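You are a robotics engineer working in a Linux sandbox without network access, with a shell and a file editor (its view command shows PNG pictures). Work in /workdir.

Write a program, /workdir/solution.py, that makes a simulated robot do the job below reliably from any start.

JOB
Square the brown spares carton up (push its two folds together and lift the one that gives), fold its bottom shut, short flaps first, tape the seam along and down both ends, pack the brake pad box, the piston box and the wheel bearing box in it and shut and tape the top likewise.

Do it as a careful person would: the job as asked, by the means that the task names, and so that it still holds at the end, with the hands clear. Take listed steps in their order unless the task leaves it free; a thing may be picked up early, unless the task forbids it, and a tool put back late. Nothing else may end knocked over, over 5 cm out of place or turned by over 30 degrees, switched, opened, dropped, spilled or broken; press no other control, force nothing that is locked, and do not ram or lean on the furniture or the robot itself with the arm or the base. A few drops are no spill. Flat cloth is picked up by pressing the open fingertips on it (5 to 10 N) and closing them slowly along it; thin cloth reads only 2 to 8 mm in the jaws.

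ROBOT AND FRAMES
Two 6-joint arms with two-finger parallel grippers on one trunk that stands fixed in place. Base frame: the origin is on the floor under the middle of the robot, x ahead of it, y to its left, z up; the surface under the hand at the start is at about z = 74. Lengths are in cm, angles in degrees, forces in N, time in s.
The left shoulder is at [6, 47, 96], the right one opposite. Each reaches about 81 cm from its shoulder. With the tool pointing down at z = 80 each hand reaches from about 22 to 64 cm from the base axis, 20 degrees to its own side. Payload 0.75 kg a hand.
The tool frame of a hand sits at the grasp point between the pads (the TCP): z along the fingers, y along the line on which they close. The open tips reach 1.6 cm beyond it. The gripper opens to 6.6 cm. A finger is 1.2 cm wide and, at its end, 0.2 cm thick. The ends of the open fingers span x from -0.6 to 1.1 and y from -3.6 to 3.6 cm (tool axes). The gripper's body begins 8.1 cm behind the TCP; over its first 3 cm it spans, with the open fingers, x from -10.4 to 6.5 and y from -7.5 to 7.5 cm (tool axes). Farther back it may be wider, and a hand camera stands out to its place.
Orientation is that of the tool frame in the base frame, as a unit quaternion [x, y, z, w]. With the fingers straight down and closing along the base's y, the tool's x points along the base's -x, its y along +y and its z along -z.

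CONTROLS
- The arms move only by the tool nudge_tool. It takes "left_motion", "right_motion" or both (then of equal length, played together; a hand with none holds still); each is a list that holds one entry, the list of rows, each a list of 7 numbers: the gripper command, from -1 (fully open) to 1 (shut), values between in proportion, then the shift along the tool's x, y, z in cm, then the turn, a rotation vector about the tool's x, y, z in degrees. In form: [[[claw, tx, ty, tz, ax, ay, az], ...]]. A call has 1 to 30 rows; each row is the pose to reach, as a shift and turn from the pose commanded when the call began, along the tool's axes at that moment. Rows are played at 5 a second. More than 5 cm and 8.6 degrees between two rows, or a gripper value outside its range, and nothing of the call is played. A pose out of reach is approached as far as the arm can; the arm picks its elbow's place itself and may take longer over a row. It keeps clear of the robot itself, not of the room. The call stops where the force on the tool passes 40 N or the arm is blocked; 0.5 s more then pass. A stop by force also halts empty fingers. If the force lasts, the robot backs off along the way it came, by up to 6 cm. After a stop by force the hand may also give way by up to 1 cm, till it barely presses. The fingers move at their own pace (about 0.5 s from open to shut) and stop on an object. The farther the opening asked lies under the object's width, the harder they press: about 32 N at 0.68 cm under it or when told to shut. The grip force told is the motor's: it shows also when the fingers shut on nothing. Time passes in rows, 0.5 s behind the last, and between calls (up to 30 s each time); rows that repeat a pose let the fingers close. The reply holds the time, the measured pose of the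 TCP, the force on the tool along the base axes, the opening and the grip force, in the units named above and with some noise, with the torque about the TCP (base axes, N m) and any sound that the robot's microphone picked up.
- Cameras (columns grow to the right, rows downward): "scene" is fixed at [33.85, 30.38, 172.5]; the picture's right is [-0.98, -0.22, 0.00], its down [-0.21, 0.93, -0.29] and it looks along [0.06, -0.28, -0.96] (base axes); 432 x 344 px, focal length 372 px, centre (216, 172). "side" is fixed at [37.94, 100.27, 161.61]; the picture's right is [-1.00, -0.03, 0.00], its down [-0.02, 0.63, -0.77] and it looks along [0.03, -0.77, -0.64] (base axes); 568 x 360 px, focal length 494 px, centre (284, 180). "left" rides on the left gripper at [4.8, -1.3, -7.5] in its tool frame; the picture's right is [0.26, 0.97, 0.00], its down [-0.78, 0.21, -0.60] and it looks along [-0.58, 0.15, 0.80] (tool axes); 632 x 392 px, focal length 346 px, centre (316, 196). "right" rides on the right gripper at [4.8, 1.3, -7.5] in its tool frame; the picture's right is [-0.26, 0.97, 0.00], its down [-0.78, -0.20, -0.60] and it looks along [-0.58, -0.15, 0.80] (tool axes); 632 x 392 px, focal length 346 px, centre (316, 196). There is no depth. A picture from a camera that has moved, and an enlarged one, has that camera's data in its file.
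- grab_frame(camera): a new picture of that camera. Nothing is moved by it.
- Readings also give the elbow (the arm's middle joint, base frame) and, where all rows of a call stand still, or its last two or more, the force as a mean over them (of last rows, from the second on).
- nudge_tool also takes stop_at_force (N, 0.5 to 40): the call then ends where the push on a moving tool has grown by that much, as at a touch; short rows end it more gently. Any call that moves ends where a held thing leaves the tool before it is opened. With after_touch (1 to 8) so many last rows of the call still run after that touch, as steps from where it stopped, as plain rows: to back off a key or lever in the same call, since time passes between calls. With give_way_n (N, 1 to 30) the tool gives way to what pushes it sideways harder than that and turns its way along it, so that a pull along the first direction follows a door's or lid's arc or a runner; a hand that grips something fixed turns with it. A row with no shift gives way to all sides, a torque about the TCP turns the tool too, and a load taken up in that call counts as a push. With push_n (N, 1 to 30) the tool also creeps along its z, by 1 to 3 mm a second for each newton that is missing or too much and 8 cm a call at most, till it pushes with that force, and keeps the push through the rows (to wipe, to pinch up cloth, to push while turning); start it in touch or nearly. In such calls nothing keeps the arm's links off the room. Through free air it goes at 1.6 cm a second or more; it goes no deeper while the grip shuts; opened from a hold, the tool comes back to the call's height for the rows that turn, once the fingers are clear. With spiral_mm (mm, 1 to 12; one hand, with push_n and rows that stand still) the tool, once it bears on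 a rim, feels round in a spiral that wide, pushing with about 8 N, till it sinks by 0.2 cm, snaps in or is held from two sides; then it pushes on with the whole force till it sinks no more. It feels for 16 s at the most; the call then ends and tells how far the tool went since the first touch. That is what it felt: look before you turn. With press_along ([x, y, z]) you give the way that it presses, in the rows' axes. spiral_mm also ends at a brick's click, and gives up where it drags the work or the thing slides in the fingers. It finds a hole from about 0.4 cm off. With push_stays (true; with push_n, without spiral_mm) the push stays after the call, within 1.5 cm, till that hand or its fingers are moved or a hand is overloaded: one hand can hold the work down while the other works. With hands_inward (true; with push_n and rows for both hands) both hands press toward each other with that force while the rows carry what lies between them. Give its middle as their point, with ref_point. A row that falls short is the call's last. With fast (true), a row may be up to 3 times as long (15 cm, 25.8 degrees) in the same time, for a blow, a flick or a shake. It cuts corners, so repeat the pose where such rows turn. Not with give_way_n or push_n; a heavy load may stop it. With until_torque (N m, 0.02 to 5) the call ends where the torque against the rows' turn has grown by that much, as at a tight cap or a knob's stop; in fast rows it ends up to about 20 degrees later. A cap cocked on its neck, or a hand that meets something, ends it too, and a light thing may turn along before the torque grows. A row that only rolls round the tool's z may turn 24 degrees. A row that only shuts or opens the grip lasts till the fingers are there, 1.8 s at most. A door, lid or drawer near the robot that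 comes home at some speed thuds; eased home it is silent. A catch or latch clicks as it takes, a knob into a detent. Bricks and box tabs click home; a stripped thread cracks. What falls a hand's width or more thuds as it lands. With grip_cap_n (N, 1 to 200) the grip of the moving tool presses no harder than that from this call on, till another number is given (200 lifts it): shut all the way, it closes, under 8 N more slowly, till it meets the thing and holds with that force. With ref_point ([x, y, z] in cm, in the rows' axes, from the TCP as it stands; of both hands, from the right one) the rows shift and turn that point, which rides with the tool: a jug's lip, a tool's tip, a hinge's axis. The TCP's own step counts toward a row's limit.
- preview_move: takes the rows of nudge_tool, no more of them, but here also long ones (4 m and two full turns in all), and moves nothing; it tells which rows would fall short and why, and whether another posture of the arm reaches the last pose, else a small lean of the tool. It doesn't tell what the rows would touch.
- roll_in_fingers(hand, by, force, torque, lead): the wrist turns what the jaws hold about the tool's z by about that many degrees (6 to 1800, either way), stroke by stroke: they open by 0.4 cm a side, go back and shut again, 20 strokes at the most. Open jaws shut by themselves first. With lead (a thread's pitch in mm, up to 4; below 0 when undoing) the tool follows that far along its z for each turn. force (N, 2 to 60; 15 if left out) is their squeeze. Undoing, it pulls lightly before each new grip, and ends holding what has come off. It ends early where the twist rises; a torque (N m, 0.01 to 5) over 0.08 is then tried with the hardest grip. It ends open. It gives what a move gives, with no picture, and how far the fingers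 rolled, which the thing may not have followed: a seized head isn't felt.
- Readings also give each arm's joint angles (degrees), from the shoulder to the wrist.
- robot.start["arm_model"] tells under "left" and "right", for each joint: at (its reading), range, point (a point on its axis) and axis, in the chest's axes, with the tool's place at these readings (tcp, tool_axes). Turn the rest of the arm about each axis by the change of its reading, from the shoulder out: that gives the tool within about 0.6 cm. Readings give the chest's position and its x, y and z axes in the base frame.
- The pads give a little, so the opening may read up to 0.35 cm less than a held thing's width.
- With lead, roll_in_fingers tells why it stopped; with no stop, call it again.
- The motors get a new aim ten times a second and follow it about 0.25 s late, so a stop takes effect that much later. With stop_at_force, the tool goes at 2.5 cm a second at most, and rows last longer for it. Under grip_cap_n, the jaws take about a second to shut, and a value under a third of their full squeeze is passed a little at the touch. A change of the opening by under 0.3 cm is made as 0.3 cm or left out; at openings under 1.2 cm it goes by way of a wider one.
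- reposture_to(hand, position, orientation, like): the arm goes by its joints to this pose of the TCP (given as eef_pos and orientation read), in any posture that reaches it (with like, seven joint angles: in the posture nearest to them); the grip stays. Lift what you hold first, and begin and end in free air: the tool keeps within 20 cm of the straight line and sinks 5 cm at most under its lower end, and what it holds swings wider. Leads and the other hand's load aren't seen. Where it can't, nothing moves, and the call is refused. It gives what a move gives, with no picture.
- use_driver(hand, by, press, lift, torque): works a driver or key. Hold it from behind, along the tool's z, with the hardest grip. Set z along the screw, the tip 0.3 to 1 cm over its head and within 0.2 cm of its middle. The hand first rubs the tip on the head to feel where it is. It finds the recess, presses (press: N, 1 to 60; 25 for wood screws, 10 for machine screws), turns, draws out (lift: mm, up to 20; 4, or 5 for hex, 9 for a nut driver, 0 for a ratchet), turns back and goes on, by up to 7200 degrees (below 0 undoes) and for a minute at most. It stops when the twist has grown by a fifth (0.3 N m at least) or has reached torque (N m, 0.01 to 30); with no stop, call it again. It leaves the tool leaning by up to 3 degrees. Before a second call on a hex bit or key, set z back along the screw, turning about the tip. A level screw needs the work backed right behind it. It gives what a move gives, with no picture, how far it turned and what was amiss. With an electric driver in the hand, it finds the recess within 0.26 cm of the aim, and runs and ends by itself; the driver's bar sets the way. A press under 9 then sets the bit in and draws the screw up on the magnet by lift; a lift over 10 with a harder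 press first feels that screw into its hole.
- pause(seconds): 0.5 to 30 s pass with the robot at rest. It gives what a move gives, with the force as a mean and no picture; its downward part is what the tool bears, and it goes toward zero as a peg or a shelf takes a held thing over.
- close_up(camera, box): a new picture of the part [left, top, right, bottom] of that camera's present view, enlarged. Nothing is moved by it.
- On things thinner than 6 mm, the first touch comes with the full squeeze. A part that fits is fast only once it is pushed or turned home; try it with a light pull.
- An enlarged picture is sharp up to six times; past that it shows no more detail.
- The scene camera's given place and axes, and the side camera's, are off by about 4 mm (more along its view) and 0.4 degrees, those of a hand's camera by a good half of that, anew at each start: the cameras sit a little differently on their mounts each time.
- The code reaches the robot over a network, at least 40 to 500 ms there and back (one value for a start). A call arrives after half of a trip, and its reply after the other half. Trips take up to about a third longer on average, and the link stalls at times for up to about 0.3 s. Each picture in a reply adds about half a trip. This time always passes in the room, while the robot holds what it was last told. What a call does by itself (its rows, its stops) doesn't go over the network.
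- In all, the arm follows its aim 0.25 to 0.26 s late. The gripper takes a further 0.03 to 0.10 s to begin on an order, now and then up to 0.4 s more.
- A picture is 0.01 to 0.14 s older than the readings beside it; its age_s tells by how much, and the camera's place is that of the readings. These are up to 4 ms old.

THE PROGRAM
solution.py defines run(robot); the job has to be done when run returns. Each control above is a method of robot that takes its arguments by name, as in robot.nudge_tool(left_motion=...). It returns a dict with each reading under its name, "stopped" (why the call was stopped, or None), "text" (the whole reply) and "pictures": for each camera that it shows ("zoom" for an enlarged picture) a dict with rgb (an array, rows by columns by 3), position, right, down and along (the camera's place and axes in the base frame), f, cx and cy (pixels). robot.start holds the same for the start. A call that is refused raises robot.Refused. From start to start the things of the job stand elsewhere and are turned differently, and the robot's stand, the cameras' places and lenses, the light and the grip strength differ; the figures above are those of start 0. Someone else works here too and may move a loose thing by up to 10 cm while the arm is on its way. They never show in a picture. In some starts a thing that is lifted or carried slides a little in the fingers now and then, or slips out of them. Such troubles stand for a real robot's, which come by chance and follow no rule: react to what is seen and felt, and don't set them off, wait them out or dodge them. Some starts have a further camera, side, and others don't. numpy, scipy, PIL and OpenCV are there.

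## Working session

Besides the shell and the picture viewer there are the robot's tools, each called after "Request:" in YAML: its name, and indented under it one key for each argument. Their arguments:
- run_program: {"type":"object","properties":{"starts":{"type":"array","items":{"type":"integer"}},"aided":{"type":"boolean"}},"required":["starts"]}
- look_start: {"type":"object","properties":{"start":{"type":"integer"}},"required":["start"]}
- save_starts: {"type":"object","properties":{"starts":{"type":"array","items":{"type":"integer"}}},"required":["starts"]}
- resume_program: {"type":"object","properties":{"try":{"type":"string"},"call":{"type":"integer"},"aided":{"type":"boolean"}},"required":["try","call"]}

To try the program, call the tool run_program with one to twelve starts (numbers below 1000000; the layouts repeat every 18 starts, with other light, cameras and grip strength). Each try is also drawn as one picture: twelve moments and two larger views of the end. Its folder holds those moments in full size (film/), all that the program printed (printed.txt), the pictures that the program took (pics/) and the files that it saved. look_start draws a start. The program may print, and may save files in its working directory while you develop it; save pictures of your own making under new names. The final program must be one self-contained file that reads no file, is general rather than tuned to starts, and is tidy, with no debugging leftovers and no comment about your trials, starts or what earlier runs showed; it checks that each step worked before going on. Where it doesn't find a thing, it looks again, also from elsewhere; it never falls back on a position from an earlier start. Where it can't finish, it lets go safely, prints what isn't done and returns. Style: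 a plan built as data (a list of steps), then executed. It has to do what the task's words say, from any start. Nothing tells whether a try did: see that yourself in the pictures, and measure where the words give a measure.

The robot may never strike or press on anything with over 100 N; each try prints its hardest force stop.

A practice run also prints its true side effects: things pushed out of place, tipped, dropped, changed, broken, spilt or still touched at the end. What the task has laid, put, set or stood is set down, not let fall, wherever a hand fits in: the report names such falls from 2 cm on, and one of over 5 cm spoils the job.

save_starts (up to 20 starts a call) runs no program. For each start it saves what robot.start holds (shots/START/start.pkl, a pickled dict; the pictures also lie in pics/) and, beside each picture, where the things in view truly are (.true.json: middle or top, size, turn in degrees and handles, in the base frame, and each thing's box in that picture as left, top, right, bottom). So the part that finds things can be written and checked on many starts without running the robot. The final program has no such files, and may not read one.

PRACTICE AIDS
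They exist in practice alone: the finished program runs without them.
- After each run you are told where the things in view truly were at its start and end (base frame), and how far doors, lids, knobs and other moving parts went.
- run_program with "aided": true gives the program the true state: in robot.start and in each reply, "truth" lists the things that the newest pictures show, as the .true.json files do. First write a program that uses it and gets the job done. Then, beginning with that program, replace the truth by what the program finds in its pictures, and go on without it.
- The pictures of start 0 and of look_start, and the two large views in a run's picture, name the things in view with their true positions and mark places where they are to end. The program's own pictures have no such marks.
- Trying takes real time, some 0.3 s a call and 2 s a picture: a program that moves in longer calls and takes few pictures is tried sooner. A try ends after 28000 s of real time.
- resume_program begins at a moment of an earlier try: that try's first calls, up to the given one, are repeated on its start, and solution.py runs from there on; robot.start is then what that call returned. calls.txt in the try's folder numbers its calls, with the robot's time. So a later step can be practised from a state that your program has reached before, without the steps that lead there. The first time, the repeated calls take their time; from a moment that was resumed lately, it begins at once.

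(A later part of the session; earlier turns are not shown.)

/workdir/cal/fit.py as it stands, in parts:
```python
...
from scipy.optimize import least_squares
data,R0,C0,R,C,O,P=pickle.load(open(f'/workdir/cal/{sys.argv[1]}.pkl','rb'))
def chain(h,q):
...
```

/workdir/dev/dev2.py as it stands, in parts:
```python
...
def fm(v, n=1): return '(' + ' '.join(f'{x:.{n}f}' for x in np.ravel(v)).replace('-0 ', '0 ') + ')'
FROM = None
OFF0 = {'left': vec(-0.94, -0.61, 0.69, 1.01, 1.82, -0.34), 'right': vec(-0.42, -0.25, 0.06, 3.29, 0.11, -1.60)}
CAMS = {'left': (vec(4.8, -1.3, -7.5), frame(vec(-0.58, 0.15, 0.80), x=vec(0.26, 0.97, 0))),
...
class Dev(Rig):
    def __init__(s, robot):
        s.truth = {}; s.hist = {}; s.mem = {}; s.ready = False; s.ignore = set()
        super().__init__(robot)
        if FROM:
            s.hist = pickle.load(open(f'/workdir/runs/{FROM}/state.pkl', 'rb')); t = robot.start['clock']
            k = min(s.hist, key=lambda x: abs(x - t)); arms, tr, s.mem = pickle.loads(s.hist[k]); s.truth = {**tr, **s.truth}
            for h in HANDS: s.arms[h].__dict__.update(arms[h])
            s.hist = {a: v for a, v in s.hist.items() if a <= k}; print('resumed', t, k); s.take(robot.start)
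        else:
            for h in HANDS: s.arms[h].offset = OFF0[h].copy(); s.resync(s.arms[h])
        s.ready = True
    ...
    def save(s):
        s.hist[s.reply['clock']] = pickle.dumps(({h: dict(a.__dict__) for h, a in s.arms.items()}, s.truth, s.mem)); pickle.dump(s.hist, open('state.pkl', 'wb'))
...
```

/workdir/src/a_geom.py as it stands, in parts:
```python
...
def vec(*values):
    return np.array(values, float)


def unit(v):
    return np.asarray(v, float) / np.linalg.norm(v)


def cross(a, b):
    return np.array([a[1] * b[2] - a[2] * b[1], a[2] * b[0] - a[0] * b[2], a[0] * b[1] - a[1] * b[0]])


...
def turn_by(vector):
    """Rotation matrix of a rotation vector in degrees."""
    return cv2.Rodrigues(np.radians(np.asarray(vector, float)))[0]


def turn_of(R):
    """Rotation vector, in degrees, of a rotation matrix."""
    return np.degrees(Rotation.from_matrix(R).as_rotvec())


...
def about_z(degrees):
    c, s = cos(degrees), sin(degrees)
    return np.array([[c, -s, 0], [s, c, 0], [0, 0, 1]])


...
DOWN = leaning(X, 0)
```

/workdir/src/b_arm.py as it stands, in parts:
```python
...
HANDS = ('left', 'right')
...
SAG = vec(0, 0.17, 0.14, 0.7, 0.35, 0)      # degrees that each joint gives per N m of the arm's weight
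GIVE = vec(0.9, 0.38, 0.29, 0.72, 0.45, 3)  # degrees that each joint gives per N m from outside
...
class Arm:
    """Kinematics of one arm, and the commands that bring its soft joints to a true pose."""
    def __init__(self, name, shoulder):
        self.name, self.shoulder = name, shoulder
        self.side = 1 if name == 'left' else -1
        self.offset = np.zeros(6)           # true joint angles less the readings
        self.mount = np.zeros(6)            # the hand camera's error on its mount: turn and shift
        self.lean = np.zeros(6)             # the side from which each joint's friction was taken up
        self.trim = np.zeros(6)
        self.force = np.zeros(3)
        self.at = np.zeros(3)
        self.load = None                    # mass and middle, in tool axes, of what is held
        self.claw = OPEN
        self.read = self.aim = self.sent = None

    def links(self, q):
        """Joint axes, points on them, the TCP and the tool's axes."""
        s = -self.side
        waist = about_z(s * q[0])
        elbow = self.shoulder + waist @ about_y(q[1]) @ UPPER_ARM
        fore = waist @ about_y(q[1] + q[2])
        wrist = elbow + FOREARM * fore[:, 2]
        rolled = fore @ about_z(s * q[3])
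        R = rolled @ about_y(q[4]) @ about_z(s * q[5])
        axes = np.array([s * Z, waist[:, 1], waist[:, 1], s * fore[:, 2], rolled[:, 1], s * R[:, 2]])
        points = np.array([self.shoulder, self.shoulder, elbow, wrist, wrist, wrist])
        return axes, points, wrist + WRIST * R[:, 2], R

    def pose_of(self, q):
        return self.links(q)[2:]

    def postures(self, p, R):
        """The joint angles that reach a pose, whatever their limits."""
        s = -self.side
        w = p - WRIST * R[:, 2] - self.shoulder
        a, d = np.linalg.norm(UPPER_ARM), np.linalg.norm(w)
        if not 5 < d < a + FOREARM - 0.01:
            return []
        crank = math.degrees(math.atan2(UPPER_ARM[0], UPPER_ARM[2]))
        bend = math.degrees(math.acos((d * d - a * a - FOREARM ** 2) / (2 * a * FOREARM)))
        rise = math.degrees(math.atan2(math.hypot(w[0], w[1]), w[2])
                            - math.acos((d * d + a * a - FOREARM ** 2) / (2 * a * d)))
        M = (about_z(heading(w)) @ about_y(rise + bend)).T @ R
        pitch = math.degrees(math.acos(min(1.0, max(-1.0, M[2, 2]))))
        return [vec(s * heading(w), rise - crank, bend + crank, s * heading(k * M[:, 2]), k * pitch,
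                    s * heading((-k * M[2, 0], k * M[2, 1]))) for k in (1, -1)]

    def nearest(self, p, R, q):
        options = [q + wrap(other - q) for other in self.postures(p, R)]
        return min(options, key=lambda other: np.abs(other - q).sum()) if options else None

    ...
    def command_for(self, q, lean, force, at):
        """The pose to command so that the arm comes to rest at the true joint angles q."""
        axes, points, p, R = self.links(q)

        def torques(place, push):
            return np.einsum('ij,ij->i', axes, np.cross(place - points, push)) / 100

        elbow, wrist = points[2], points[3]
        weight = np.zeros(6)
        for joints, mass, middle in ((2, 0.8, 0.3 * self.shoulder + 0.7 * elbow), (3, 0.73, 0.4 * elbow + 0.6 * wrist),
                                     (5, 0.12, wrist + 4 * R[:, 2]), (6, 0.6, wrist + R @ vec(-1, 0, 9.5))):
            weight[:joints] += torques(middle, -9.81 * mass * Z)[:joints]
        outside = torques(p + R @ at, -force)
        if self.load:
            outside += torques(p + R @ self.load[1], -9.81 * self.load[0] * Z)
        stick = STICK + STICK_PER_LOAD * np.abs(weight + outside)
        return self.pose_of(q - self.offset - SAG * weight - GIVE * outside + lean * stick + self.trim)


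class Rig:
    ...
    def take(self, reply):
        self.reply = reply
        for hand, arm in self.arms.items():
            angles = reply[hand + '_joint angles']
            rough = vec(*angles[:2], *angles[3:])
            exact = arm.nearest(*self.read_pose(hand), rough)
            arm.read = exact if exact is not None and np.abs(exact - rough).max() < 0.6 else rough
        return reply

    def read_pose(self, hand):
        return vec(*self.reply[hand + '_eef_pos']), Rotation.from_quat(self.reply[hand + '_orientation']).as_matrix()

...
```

View /workdir/tmp/a.png

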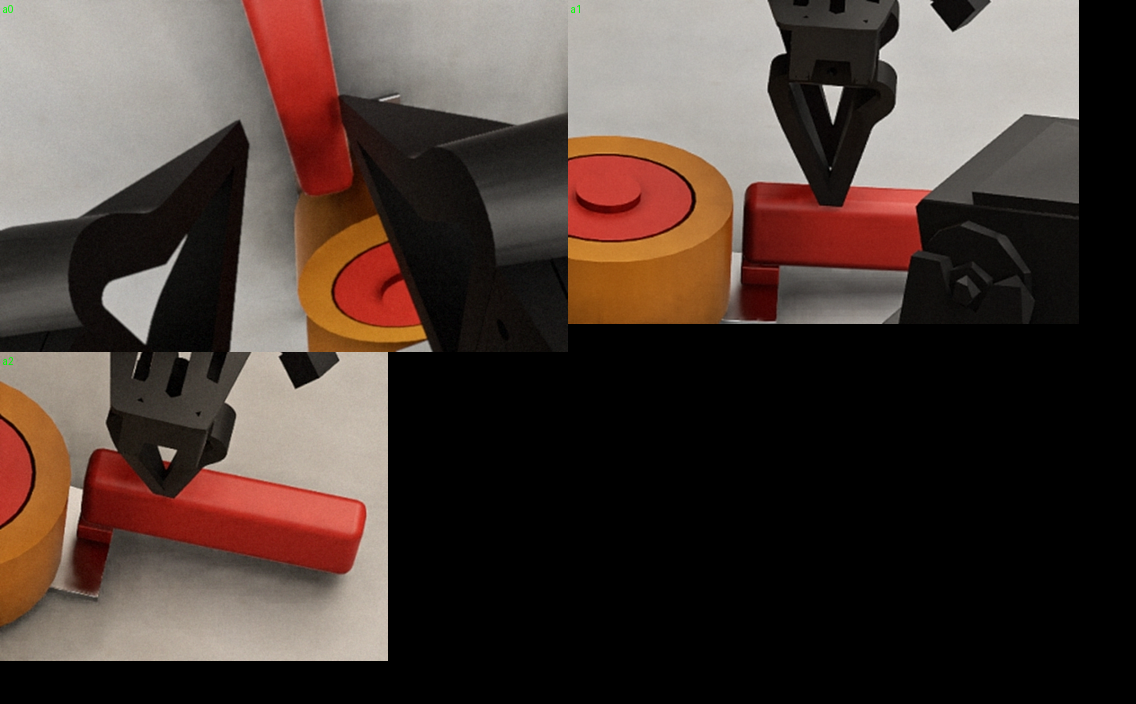

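```bash
cd /workdir && cat > cal/env.py <<'EOF'
import sys,os; os.chdir('/workdir/tmp')
import builtins
for f in ('src/a_geom.py','src/b_arm.py','dev/dev2.py'): exec(open('/workdir/'+f).read())
print=builtins.print
ARMS={h:Arm(h,vec(6,47*s,96)) for h,s in zip(HANDS,(1,-1))}
def readq(r,h):
    a=r[h+'_joint angles']; q=vec(*a[:2],*a[3:]); return ARMS[h].nearest(vec(*r[h+'_eef_pos']),Rotation.from_quat(r[h+'_orientation']).as_matrix(),q)
EOF
cat > cal/chk.py <<'EOF'
exec(open('/workdir/cal/env.py').read())
a=ARMS['right']; q=a.postures(vec(39.8,-45.1,80.2),DOWN)[0]; print(q,a.pose_of(q-OFF0['right'])[0])
data,T=pickle.load(open('/workdir/runs/024_start0/cal.pkl','rb'))
MO={'left':vec(-0.05,0.01,-0.01,0.09,0.11,-0.02),'right':vec(0.35,0.13,0,0.22,-0.2,-0.44)}
out=[]
for h in HANDS:
    ims=[]
    for d in data:
        if d['h']!=h: continue
        a=ARMS[h]; q=readq(d['r'],h); p0,R0=a.pose_of(q); p1,R1=a.pose_of(q+OFF0[h]); P=d['pic']
        Rc=R1@turn_by(MO[h][:3])@R0.T@np.column_stack([P['right'],P['down'],P['along']]); C=p1+R1@(R0.T@(P['position']-p0)+MO[h][3:])
        K=np.array([[P['f'],0,P['cx']-.5],[0,P['f'],P['cy']-.5],[0,0,1]]); S=10
        M=np.array([[0,-1/S,62],[-1/S,0,25],[0,0,1]]); H=K@Rc.T@np.column_stack([X,Y,vec(0,0,75)-C])@M
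        im=cv2.warpPerspective(P['rgb'],H,(650,350),flags=cv2.INTER_LINEAR|cv2.WARP_INVERSE_MAP).astype(float)
        yy,xx=np.mgrid[:350,:650]; im[(H[2,0]*xx+H[2,1]*yy+H[2,2]<0)|(im.max(2)<45)]=np.nan; ims.append(im)
    im=np.nan_to_num(np.nanmedian(ims,0)).astype(np.uint8).copy()
    c=vec(44.7,-6.8,0); eL=about_z(-95)[:,0]; eH=cross(Z,eL)
    for l,hh in ((-10.1,12.6),(-10.1,-12.6),(25.1,12.6),(25.1,-12.6),(4.5,5),(4.5,-5),(4.5,12.6)):
        p=c+l*eL+hh*eH; cv2.drawMarker(im,(int(round((25-p[1])*S)),int(round((62-p[0])*S))),(0,0,255),cv2.MARKER_CROSS,15)
    out.append(im)
Image.fromarray(np.hstack(out)).save('a.png')
EOF
python3 cal/chk.py 2>&1 | grep -v Warn; python3 -c "
import pickle
s=pickle.load(open('/workdir/shots/0/start.pkl','rb')); m=s['arm_model']
for h in m: print(h,m[h])" | cut -c1-1200
```

```text
  im=np.nan_to_num(np.nanmedian(ims,0)).astype(np.uint8).copy()
[  3.22  16.7  122.79   0.    40.51   3.22] [ 39.86 -45.59  80.09]
left {'at': [40.89, 8.32, 0.0, 81.8, 0.13, 90.81, 40.67], 'range': [[-175.0, 175.0], [-104.0, 70.0], [0.0, 0.0], [2.0, 178.0], [-175.0, 175.0], [-105.0, 126.0], [-175.0, 175.0]], 'point': [[6.0, 47.0, -4.8], [6.0, 47.0, 0.0], [6.0, 47.0, 0.0], [13.74, 40.3, 28.82], [28.85, 27.21, 28.78], [36.41, 20.66, 28.76], [36.27, 20.76, 18.29]], 'axis': [[0.0, 0.0, -1.0], [0.6546, 0.7559, 0.0], [0.0, 0.0, 0.0], [0.6546, 0.7559, 0.0], [-0.7559, 0.6546, 0.0021], [0.6546, 0.756, -0.0022], [0.0138, -0.009, 0.9999]], 'slides': [False, False, False, False, False, False, False], 'tcp': [36.15, 20.84, 8.79], 'tool_axes': [[-0.9999, 0.0031, 0.013], [0.0032, 1.0, 0.009], [-0.013, 0.009, -0.9999]]}
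right {'at': [54.5, 28.23, 0.0, 59.61, -0.02, 93.14, 54.21], 'range': [[-175.0, 175.0], [-104.0, 70.0], [0.0, 0.0], [2.0, 178.0], [-175.0, 175.0], [-105.0, 126.0], [-175.0, 175.0]], 'point': [[6.0, -47.0, -4.8], [6.0, -47.0, 0.0], [6.0, -47.0, 0.0], [17.29, -31.18, 23.62], [28.89, -14.91, 24.37], [34.7, -6.77, 24.75], [34.6, -6.92, 14.27]], 'axis': [[0.0, 0.0, 1.0], [-0.8141, 0.5807, 0.0], [0.0, 0.0, 0.0], [-0.8141, 0.5807, 0.0], [0.5803, 0.8135, 0.0377], [-0.8141, 0.5807, -0.0004], [-0.0097, -0.0142, -0.9999]], 'slides': [False, False, False, False, False, False, False], 'tcp': [34.51, -7.06, 4.78], 'tool_axes': [[-1.0, -0.0041, 0.0089], [-0.0043, 0.9999, -0.0141], [-0.0089, -0.0142, -0.9999]]}
```

View /workdir/tmp/a.png

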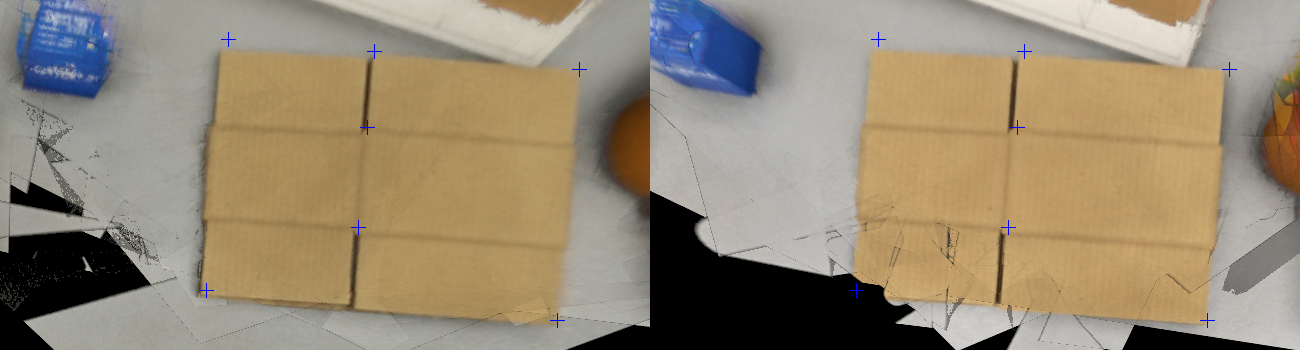

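```bash
cd /workdir && cat > cal/fit2.py <<'EOF'
exec(open('/workdir/cal/env.py').read())
data,R0,C0,R,C,O,P=pickle.load(open(f'/workdir/cal/{sys.argv[1]}.pkl','rb'))
from scipy.optimize import least_squares
Q=[readq(d['r'],d['h']) for d in data]
def model(x,use):
    out=[]
    for i,d in enumerate(data):
        h=d['h']; a=ARMS[h]; y=x[7:].reshape(2,-1)[HANDS.index(h)]*use
        p0,Ra=a.pose_of(Q[i]); p1,Rb=a.pose_of(Q[i]+y[:6]); p1=p1+Rb[:,2]*0
        ax,pt,_,_=a.links(Q[i]+y[:6]); p1=p1+unit(pt[2]-pt[1])*y[18]+unit(pt[3]-pt[2])*y[19]
        Rc=Rb@turn_by(y[6:9])@Ra.T@R0[i]; c=p1+Rb@(Ra.T@(C0[i]-p0)+y[9:12])
        B=turn_by(y[15:18]); Rc=B@Rc; c=a.shoulder+B@(c-a.shoulder)+y[12:15]
        G=turn_by(x[:3]); out.append(np.r_[turn_of(G@Rc@R[i].T),O+G@(c-O)*(1+x[6]/100)+x[3:6]-C[i]])
    return np.array(out)
for nm,use in (('off',[1]*12+[0]*8),('off+shift',[1]*15+[0]*5),('+tilt',[1]*17+[0]*3),('+len',[1]*15+[0]*3+[1,1])):
    use=np.array(use); pr=np.r_[[1/5]*7,np.tile(np.r_[[1/3]*6,[1/.3]*3,[1/.3]*3,[1/1]*8],2)]
    s=least_squares(lambda x:np.r_[(model(x,use)/0.05).ravel(),x*pr],np.zeros(47))
    r=model(s.x,use); print(nm,'rms',fm(np.sqrt((r**2).mean(0)),3),'gauge',fm(s.x[:7],2))
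    for y in s.x[7:].reshape(2,-1): print('   ',fm(y[:6],2),fm(y[6:12],2),fm(y[12:],2))
EOF
python3 cal/fit2.py 024_start0
```

```text
off rms (0.051 0.055 0.037 0.035 0.070 0.068) gauge (-0.72 -2.12 -0.76 1.38 -1.06 0.99 0.17)
    (-0.86 -0.62 0.79 1.08 1.81 -0.31) (-0.05 -0.01 -0.01 0.12 0.12 -0.05) (0.00 0.00 0.00 -0.00 -0.00 0.00 0.00 0.00)
    (-0.36 -0.22 0.17 3.37 0.12 -1.54) (0.33 0.11 0.01 0.25 -0.19 -0.50) (0.00 0.00 0.00 0.00 0.00 0.00 0.00 0.00)
off+shift rms (0.048 0.054 0.035 0.038 0.041 0.049) gauge (-0.68 -2.14 -0.64 1.16 -0.82 1.17 -0.15)
    (-0.71 -0.24 0.40 1.09 1.81 -0.28) (-0.03 -0.02 -0.01 0.09 0.15 0.09) (0.07 0.22 0.05 0.00 0.00 -0.00 -0.00 -0.00)
    (-0.48 0.08 -0.09 3.37 0.12 -1.55) (0.33 0.10 0.02 0.30 -0.19 -0.50) (-0.02 -0.25 -0.01 0.00 0.00 0.00 0.00 0.00)
+tilt rms (0.026 0.047 0.031 0.026 0.025 0.037) gauge (-0.64 -2.07 -0.62 1.01 -0.77 1.08 -0.10)
    (-0.79 0.00 0.29 1.03 1.80 -0.42) (-0.12 -0.02 -0.00 0.04 0.15 0.16) (0.06 0.19 0.03 -0.30 -0.05 -0.00 -0.00 0.00)
    (-0.61 0.27 -0.14 3.29 0.12 -1.69) (0.40 0.11 0.01 0.27 -0.18 -0.43) (-0.02 -0.22 0.01 0.24 -0.09 0.00 0.00 0.00)
+len rms (0.048 0.054 0.035 0.038 0.041 0.048) gauge (-0.68 -2.14 -0.65 1.10 -0.83 1.21 -0.23)
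    (-0.71 -0.23 0.38 1.09 1.81 -0.28) (-0.03 -0.02 -0.01 0.09 0.15 0.11) (0.07 0.27 0.05 -0.00 -0.00 -0.00 0.00 0.04)
    (-0.47 0.07 -0.09 3.37 0.12 -1.55) (0.33 0.10 0.02 0.30 -0.19 -0.46) (-0.02 -0.30 -0.01 0.00 0.00 -0.00 0.01 0.05)
```

```bash
cd /workdir && python3 - <<'EOF'
s=open('src/b_arm.py').read()
s=s.replace("""        self.mount = np.zeros(6)   ""","""        self.shift = np.zeros(3)            # true place of the shoulder less the given one
        self.mount = np.zeros(6)   """)
s=s.replace("""        elbow = self.shoulder + waist @""","""        shoulder = self.shoulder + self.shift
        elbow = shoulder + waist @""").replace("np.array([self.shoulder, self.shoulder, elbow","np.array([shoulder, shoulder, elbow")
s=s.replace("R[:, 2] - self.shoulder\n","R[:, 2] - self.shoulder - self.shift\n")
s=s.replace("""        return self.pose_of(q - self.offset - SAG * weight - GIVE * outside + lean * stick + self.trim)""","""        p, R = self.pose_of(q - self.offset - SAG * weight - GIVE * outside + lean * stick + self.trim)
        return p - self.shift, R""")
s=s.replace("""            exact = arm.nearest(*self.read_pose(hand), rough)""","""            p, R = self.read_pose(hand)
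            exact = arm.nearest(p + arm.shift, R, rough)""")
open('src/b_arm.py','w').write(s)
s=open('dev/dev2.py').read()
s=s.replace("OFF0 = {'left': vec(-0.94, -0.61, 0.69, 1.01, 1.82, -0.34), 'right': vec(-0.42, -0.25, 0.06, 3.29, 0.11, -1.60)}","""OFF0 = {'left': vec(-0.71, -0.24, 0.40, 1.09, 1.81, -0.28), 'right': vec(-0.48, 0.08, -0.09, 3.37, 0.12, -1.55)}
COMMON0 = vec(0, 0, 0)
SHIFT0 = {'left': vec(0.07, 0.22, 0.05) + COMMON0, 'right': vec(-0.02, -0.25, -0.01) + COMMON0}
MOUNT0 = {'left': vec(-0.03, -0.02, -0.01, 0.09, 0.15, 0.09), 'right': vec(0.33, 0.10, 0.02, 0.30, -0.19, -0.50)}""")
s=s.replace("s.arms[h].offset = OFF0[h].copy();","s.arms[h].offset = OFF0[h].copy(); s.arms[h].shift = SHIFT0[h]; s.arms[h].mount = MOUNT0[h];")
open('dev/dev2.py','w').write(s)
EOF
cat > cal/chk.py <<'EOF'
exec(open('/workdir/cal/env.py').read())
import warnings; warnings.simplefilter('ignore')
data,T=pickle.load(open('/workdir/runs/024_start0/cal.pkl','rb'))
cams=[]
for d in data:
    h=d['h']; a=ARMS[h]; q=readq(d['r'],h); p0,R0=a.pose_of(q); p1,R1=a.pose_of(q+OFF0[h]); P=d['pic']; p1=p1+SHIFT0[h]
    Rc=R1@turn_by(MOUNT0[h][:3])@R0.T@np.column_stack([P['right'],P['down'],P['along']]); C=p1+R1@(R0.T@(P['position']-p0)+MOUNT0[h][3:])
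    cams.append((P,Rc,C,np.array([[P['f'],0,P['cx']-.5],[0,P['f'],P['cy']-.5],[0,0,1]])))
c=vec(44.7,-6.8,0); eL=about_z(-95)[:,0]; eH=cross(Z,eL); S=30
def stack(z):
    ims=[]
    for P,Rc,C,K in cams:
        M=np.array([[1/S,0,-12],[0,-1/S,14],[0,0,1]]); H=K@Rc.T@np.column_stack([eL,eH,c+z*Z-C])@M
        im=cv2.warpPerspective(P['rgb'],H,(40*S,28*S),flags=cv2.INTER_LINEAR|cv2.WARP_INVERSE_MAP).astype(np.float32)
        im[(im.max(2)<25)]=np.nan; ims.append(im)
    return np.array(ims)
for z in (74.6,74.9,75.2,75.5,75.8):
    st=stack(z)[:,40:100,26*S:39*S,2]; st=st/np.nanmedian(st,axis=(1,2),keepdims=True); m=np.nanmedian(st,0); print(z,np.nanmean(np.abs(np.diff(m,axis=0))**2)*1e4, np.nanmedian(np.abs(st-m)))
im=np.nan_to_num(np.nanmedian(stack(75.2),0)).astype(np.uint8).copy()
for l,hh in ((-10.5,4.7),(-10.5,-4.7),(25.5,5.05),(25.5,-5.05),(4.5,5),(4.5,-5),(4.5,12.6),(25.1,12.6)):
    cv2.drawMarker(im,(int(round((l+12)*S)),int(round((14-hh)*S))),(0,0,255),cv2.MARKER_CROSS,30)
Image.fromarray(im).save('a.png')
EOF
python3 cal/chk.py 2>&1 | grep -v Warn
```

```text
74.6 0.8496698 0.030303001
74.9 1.7737077 0.035953164
75.2 2.2943232 0.05494505
75.5 2.166531 0.10285711
75.8 1.582775 0.11184567
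```

View /workdir/tmp/a.png

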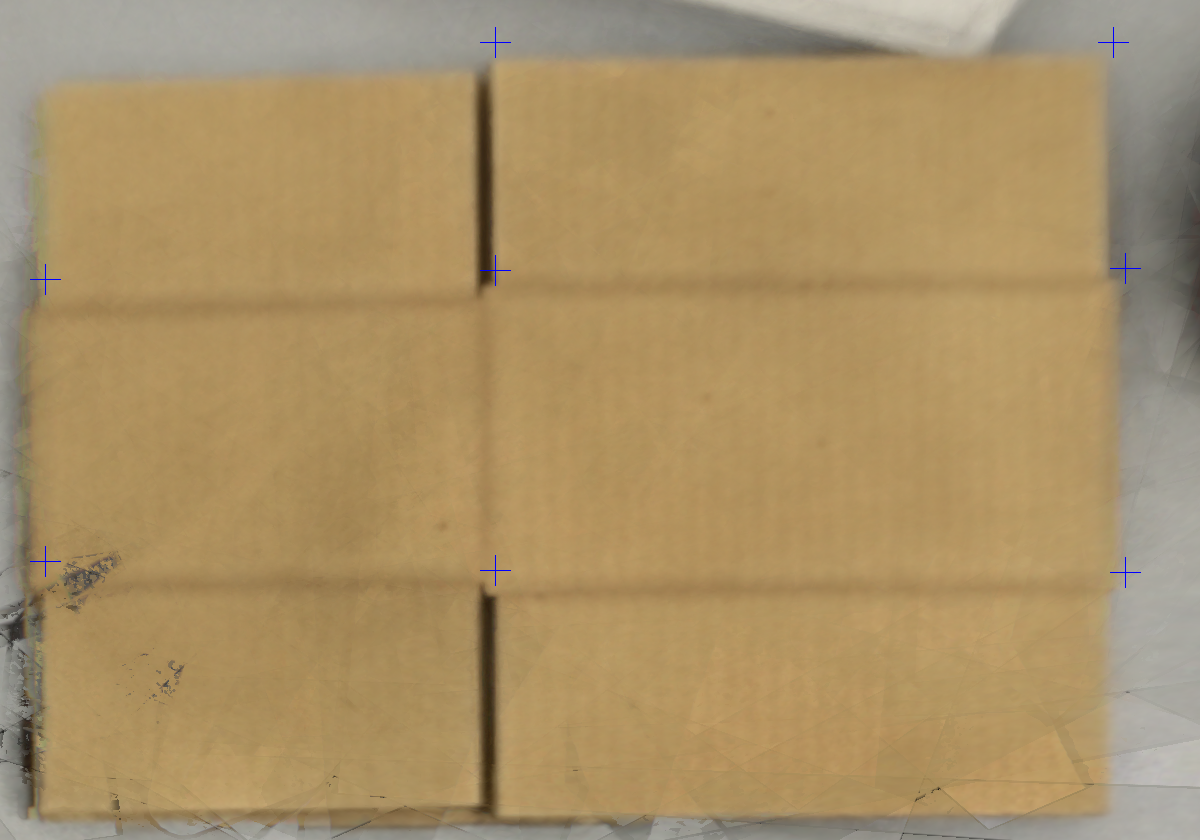

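```bash
cd /workdir && ls && cat src/a_geom.py src/b_arm.py
```

```text
__pycache__
cal
dev
pics
runs
shots
solution.py
src
start0
tmp
import math
from collections import namedtuple

import cv2
import numpy as np
from scipy.spatial.transform import Rotation

# --------------------------------------------------------------------------- geometry
X, Y, Z = np.eye(3)


class Trouble(Exception):
    """A step could not be done."""


def vec(*values):
    return np.array(values, float)


def unit(v):
    return np.asarray(v, float) / np.linalg.norm(v)


def cross(a, b):
    return np.array([a[1] * b[2] - a[2] * b[1], a[2] * b[0] - a[0] * b[2], a[0] * b[1] - a[1] * b[0]])


def sin(degrees):
    return math.sin(math.radians(degrees))


def cos(degrees):
    return math.cos(math.radians(degrees))


def heading(v):
    return math.degrees(math.atan2(v[1], v[0]))


def wrap(degrees, period=360):
    return (degrees + period / 2) % period - period / 2


def turn(axis, degrees):
    return cv2.Rodrigues(unit(axis) * math.radians(degrees))[0]


def turn_by(vector):
    """Rotation matrix of a rotation vector in degrees."""
    return cv2.Rodrigues(np.radians(np.asarray(vector, float)))[0]


def turn_of(R):
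    """Rotation vector, in degrees, of a rotation matrix."""
    return np.degrees(Rotation.from_matrix(R).as_rotvec())


def about_y(degrees):
    c, s = cos(degrees), sin(degrees)
    return np.array([[c, 0, s], [0, 1, 0], [-s, 0, c]])


def about_z(degrees):
    c, s = cos(degrees), sin(degrees)
    return np.array([[c, -s, 0], [s, c, 0], [0, 0, 1]])


def frame(z, x=None, y=None):
    """Axes with the given z, and with x or y as near as can be to the given one."""
    z = unit(z)
    if x is None:
        x = cross(y, z)
    x = unit(x - z * (x @ z))
    return np.column_stack([x, cross(z, x), z])


def leaning(toward, degrees):
    """Tool axes: fingers down, their tips ahead by that angle, the hand camera behind them."""
    toward = unit(toward)
    return frame(toward * sin(degrees) - Z * cos(degrees), x=-toward * cos(degrees) - Z * sin(degrees))


DOWN = leaning(X, 0)

# --------------------------------------------------------------------------- arms
HANDS = ('left', 'right')
OPEN, SHUT = -1.0, 1.0
TIP = vec(0.5, 0, 1.7)                      # middle of the shut fingertips, in tool axes
LIMITS = vec((-175, 175), (-104, 70), (2, 178), (-175, 175), (-105, 126), (-175, 175))
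UPPER_ARM, FOREARM, WRIST = vec(6, 0, 30), 30.0, 20.0
SAG = vec(0, 0.17, 0.14, 0.7, 0.35, 0)      # degrees that each joint gives per N m of the arm's weight
GIVE = vec(0.9, 0.38, 0.29, 0.72, 0.45, 3)  # degrees that each joint gives per N m from outside
STICK = vec(0.15, 0.2, 0.34, 0.13, 0.18, 0.08)
STICK_PER_LOAD = vec(0, 0.06, 0, 0, 0, 0)

# A waypoint: the point `at` of the tool goes to p, with the tool's axes R, pressing there with `force`.
Way = namedtuple('Way', 'p R claw force at', defaults=(None, None, None, None))


class Arm:
    """Kinematics of one arm, and the commands that bring its soft joints to a true pose."""

    def __init__(self, name, shoulder):
        self.name, self.shoulder = name, shoulder
        self.side = 1 if name == 'left' else -1
        self.offset = np.zeros(6)           # true joint angles less the readings
        self.shift = np.zeros(3)            # true place of the shoulder less the given one
        self.mount = np.zeros(6)            # the hand camera's error on its mount: turn and shift
        self.lean = np.zeros(6)             # the side from which each joint's friction was taken up
        self.trim = np.zeros(6)
        self.force = np.zeros(3)
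        self.at = np.zeros(3)
        self.load = None                    # mass and middle, in tool axes, of what is held
        self.claw = OPEN
        self.read = self.aim = self.sent = None

    def links(self, q):
        """Joint axes, points on them, the TCP and the tool's axes."""
        s = -self.side
        waist = about_z(s * q[0])
        shoulder = self.shoulder + self.shift
        elbow = shoulder + waist @ about_y(q[1]) @ UPPER_ARM
        fore = waist @ about_y(q[1] + q[2])
        wrist = elbow + FOREARM * fore[:, 2]
        rolled = fore @ about_z(s * q[3])
        R = rolled @ about_y(q[4]) @ about_z(s * q[5])
        axes = np.array([s * Z, waist[:, 1], waist[:, 1], s * fore[:, 2], rolled[:, 1], s * R[:, 2]])
        points = np.array([shoulder, shoulder, elbow, wrist, wrist, wrist])
        return axes, points, wrist + WRIST * R[:, 2], R

    def pose_of(self, q):
        return self.links(q)[2:]

    def postures(self, p, R):
        """The joint angles that reach a pose, whatever their limits."""
        s = -self.side
        w = p - WRIST * R[:, 2] - self.shoulder - self.shift
        a, d = np.linalg.norm(UPPER_ARM), np.linalg.norm(w)
        if not 5 < d < a + FOREARM - 0.01:
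            return []
        crank = math.degrees(math.atan2(UPPER_ARM[0], UPPER_ARM[2]))
        bend = math.degrees(math.acos((d * d - a * a - FOREARM ** 2) / (2 * a * FOREARM)))
        rise = math.degrees(math.atan2(math.hypot(w[0], w[1]), w[2])
                            - math.acos((d * d + a * a - FOREARM ** 2) / (2 * a * d)))
        M = (about_z(heading(w)) @ about_y(rise + bend)).T @ R
        pitch = math.degrees(math.acos(min(1.0, max(-1.0, M[2, 2]))))
        return [vec(s * heading(w), rise - crank, bend + crank, s * heading(k * M[:, 2]), k * pitch,
                    s * heading((-k * M[2, 0], k * M[2, 1]))) for k in (1, -1)]

    def nearest(self, p, R, q):
        options = [q + wrap(other - q) for other in self.postures(p, R)]
        return min(options, key=lambda other: np.abs(other - q).sum()) if options else None

    def room(self, q):
        """Degrees left before the nearest joint limit."""
        q = q - self.offset
        return min(np.min(q - LIMITS[:, 0]), np.min(LIMITS[:, 1] - q))

    @property
    def joints(self):
        return self.read + self.offset

    @property
    def pose(self):
        return self.pose_of(self.joints)

    def point(self, at):
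        p, R = self.pose
        return p + R @ at

    def command_for(self, q, lean, force, at):
        """The pose to command so that the arm comes to rest at the true joint angles q."""
        axes, points, p, R = self.links(q)

        def torques(place, push):
            return np.einsum('ij,ij->i', axes, np.cross(place - points, push)) / 100

        elbow, wrist = points[2], points[3]
        weight = np.zeros(6)
        for joints, mass, middle in ((2, 0.8, 0.3 * self.shoulder + 0.7 * elbow), (3, 0.73, 0.4 * elbow + 0.6 * wrist),
                                     (5, 0.12, wrist + 4 * R[:, 2]), (6, 0.6, wrist + R @ vec(-1, 0, 9.5))):
            weight[:joints] += torques(middle, -9.81 * mass * Z)[:joints]
        outside = torques(p + R @ at, -force)
        if self.load:
            outside += torques(p + R @ self.load[1], -9.81 * self.load[0] * Z)
        stick = STICK + STICK_PER_LOAD * np.abs(weight + outside)
        p, R = self.pose_of(q - self.offset - SAG * weight - GIVE * outside + lean * stick + self.trim)
        return p - self.shift, R


class Rig:
    """Both arms: turns waypoints into calls and keeps the books on what was commanded."""

    def __init__(self, robot):
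        self.robot = robot
        self.arms = {hand: Arm(hand, vec(6, 47 * side, 96)) for hand, side in zip(HANDS, (1, -1))}
        self.take(robot.start)
        for arm in self.arms.values():
            self.resync(arm)

    def take(self, reply):
        self.reply = reply
        for hand, arm in self.arms.items():
            angles = reply[hand + '_joint angles']
            rough = vec(*angles[:2], *angles[3:])
            p, R = self.read_pose(hand)
            exact = arm.nearest(p + arm.shift, R, rough)
            arm.read = exact if exact is not None and np.abs(exact - rough).max() < 0.6 else rough
        return reply

    def read_pose(self, hand):
        return vec(*self.reply[hand + '_eef_pos']), Rotation.from_quat(self.reply[hand + '_orientation']).as_matrix()

    def resync(self, arm):
        arm.sent, arm.aim = self.read_pose(arm.name), arm.joints
        arm.trim, arm.lean, arm.force = np.zeros(6), np.zeros(6), np.zeros(3)

    def width(self, hand):
        return self.reply[hand + '_gripper_width']

    def rows_through(self, paths, speed, spin):
        """For each hand the rows (joints, claw, force, at) through its waypoints; the hands keep in step."""
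        rows = {hand: [] for hand in paths}
        now = {hand: (self.arms[hand].aim, self.arms[hand].claw, self.arms[hand].force, self.arms[hand].at)
               for hand in paths}
        for leg in range(max(map(len, paths.values()))):
            legs, count = {}, 1
            for hand, ways in paths.items():
                way = ways[leg] if leg < len(ways) else Way(None, force=now[hand][2], at=now[hand][3])
                at = np.zeros(3) if way.at is None else way.at
                p, R = self.arms[hand].pose_of(now[hand][0])
                start = p + R @ at
                shift = np.zeros(3) if way.p is None else way.p - start
                twist = np.zeros(3) if way.R is None else turn_of(way.R @ R.T)
                travel = np.linalg.norm(shift) + np.linalg.norm(at) * math.radians(np.linalg.norm(twist))
                count = max(count, math.ceil(travel / speed), math.ceil(np.linalg.norm(twist) / spin))
                legs[hand] = way, at, start, R, shift, twist
            for hand, (way, at, start, R, shift, twist) in legs.items():
                arm, (q, claw, force, _) = self.arms[hand], now[hand]
                claw = claw if way.claw is None else way.claw
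                goal = np.zeros(3) if way.force is None else way.force
                for k in np.arange(1, count + 1) / count:
                    axes = turn_by(k * twist) @ R
                    q = arm.nearest(start + k * shift - axes @ at, axes, q)
                    if q is None or arm.room(q) < 1.5:
                        raise Trouble(f'the {hand} arm cannot reach {np.round(start + k * shift)}')
                    rows[hand].append((q, claw, force + k * (goal - force), at))
                now[hand] = rows[hand][-1]
        return rows

    def move(self, paths, speed=3.0, spin=6.0, hold=0, **options):
        """Moves the hands through their waypoints, in cm and degrees a row."""
        rows = self.rows_through(paths, speed, spin)
        self.play({hand: steps + steps[-1:] * hold for hand, steps in rows.items()}, **options)

    def play(self, rows, **options):
        poses = {}
        for hand, steps in rows.items():
            arm, poses[hand] = self.arms[hand], []
            for q, claw, force, at in steps:
                arm.lean = np.clip(arm.lean + (q - arm.aim) / 0.08, -1, 1)
                arm.aim, arm.claw, arm.force, arm.at = q, claw, force, at
                poses[hand].append((*arm.command_for(q, arm.lean, force, at), claw))
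        self.send(poses, **options)

    def send(self, poses, **options):
        """Sends commanded poses, split where a step would be too long for one row."""
        steps, last = [], {hand: self.arms[hand].sent for hand in poses}
        for row in zip(*poses.values()):
            goal = dict(zip(poses, row))
            twist = {hand: turn_of(goal[hand][1] @ last[hand][1].T) for hand in goal}
            count = math.ceil(max(max(np.linalg.norm(goal[hand][0] - last[hand][0]) / 4.8,
                                      np.linalg.norm(twist[hand]) / 8.3, 0.1) for hand in goal))
            for k in np.arange(1, count + 1) / count:
                steps.append({hand: (last[hand][0] + k * (p - last[hand][0]), turn_by(k * twist[hand]) @ last[hand][1], claw)
                              for hand, (p, _, claw) in goal.items()})
            last = goal
        for first in range(0, len(steps), 30):
            batch, motion = steps[first:first + 30], {}
            for hand in poses:
                p0, R0 = self.arms[hand].sent
                motion[hand + '_motion'] = [[[float(v) for v in (claw, *R0.T @ (p - p0), *turn_of(R0.T @ R))]
                                             for p, R, claw in (step[hand] for step in batch)]]
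                self.arms[hand].sent = batch[-1][hand][:2]
            reply = self.take(self.robot.nudge_tool(**motion, **options))
            if reply['stopped'] or 'out of reach' in reply['text']:
                for hand in HANDS if reply['stopped'] else poses:
                    self.resync(self.arms[hand])
                raise Trouble(f"a move ended early: {reply['stopped'] or 'out of reach'}")

    def settle(self, *hands, within=0.15, tries=3):
        """Trims the commands of hands in free air until they stand where they were sent."""
        for _ in range(tries):
            rows = {}
            for hand in hands:
                arm = self.arms[hand]
                p, R = arm.pose_of(arm.aim)
                if np.linalg.norm(p + R @ arm.at - arm.point(arm.at)) > within:
                    miss = arm.aim - arm.joints
                    onward = miss * arm.lean > 0
                    arm.trim = arm.trim + np.where(onward, 0.8, 0.5) * miss
                    arm.lean = np.where(np.abs(miss) > 0.1, np.sign(miss), arm.lean)
                    rows[hand] = [(arm.aim, arm.claw, arm.force, arm.at)]
            if not rows:
                return
            self.play(rows)

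    def swing(self, hand, q):
        """Takes an arm by its joints to the true joint angles q."""
        arm = self.arms[hand]
        arm.trim, arm.force, arm.at = np.zeros(6), np.zeros(3), np.zeros(3)
        arm.lean = np.clip((q - arm.aim) / 0.08, -1, 1)
        p, R = arm.command_for(q, arm.lean, arm.force, arm.at)
        like = [float(v) for v in (*q[:2], 0, *q[2:])]
        reply = self.take(self.robot.reposture_to(hand=hand, position=p.tolist(), like=like,
                                                  orientation=Rotation.from_matrix(R).as_quat().tolist()))
        arm.sent, arm.aim = (p, R), q
        if reply['stopped'] or np.abs(arm.joints - q).max() > 8:
            self.resync(arm)
            raise Trouble(f'the {hand} arm did not reach its posture')
```

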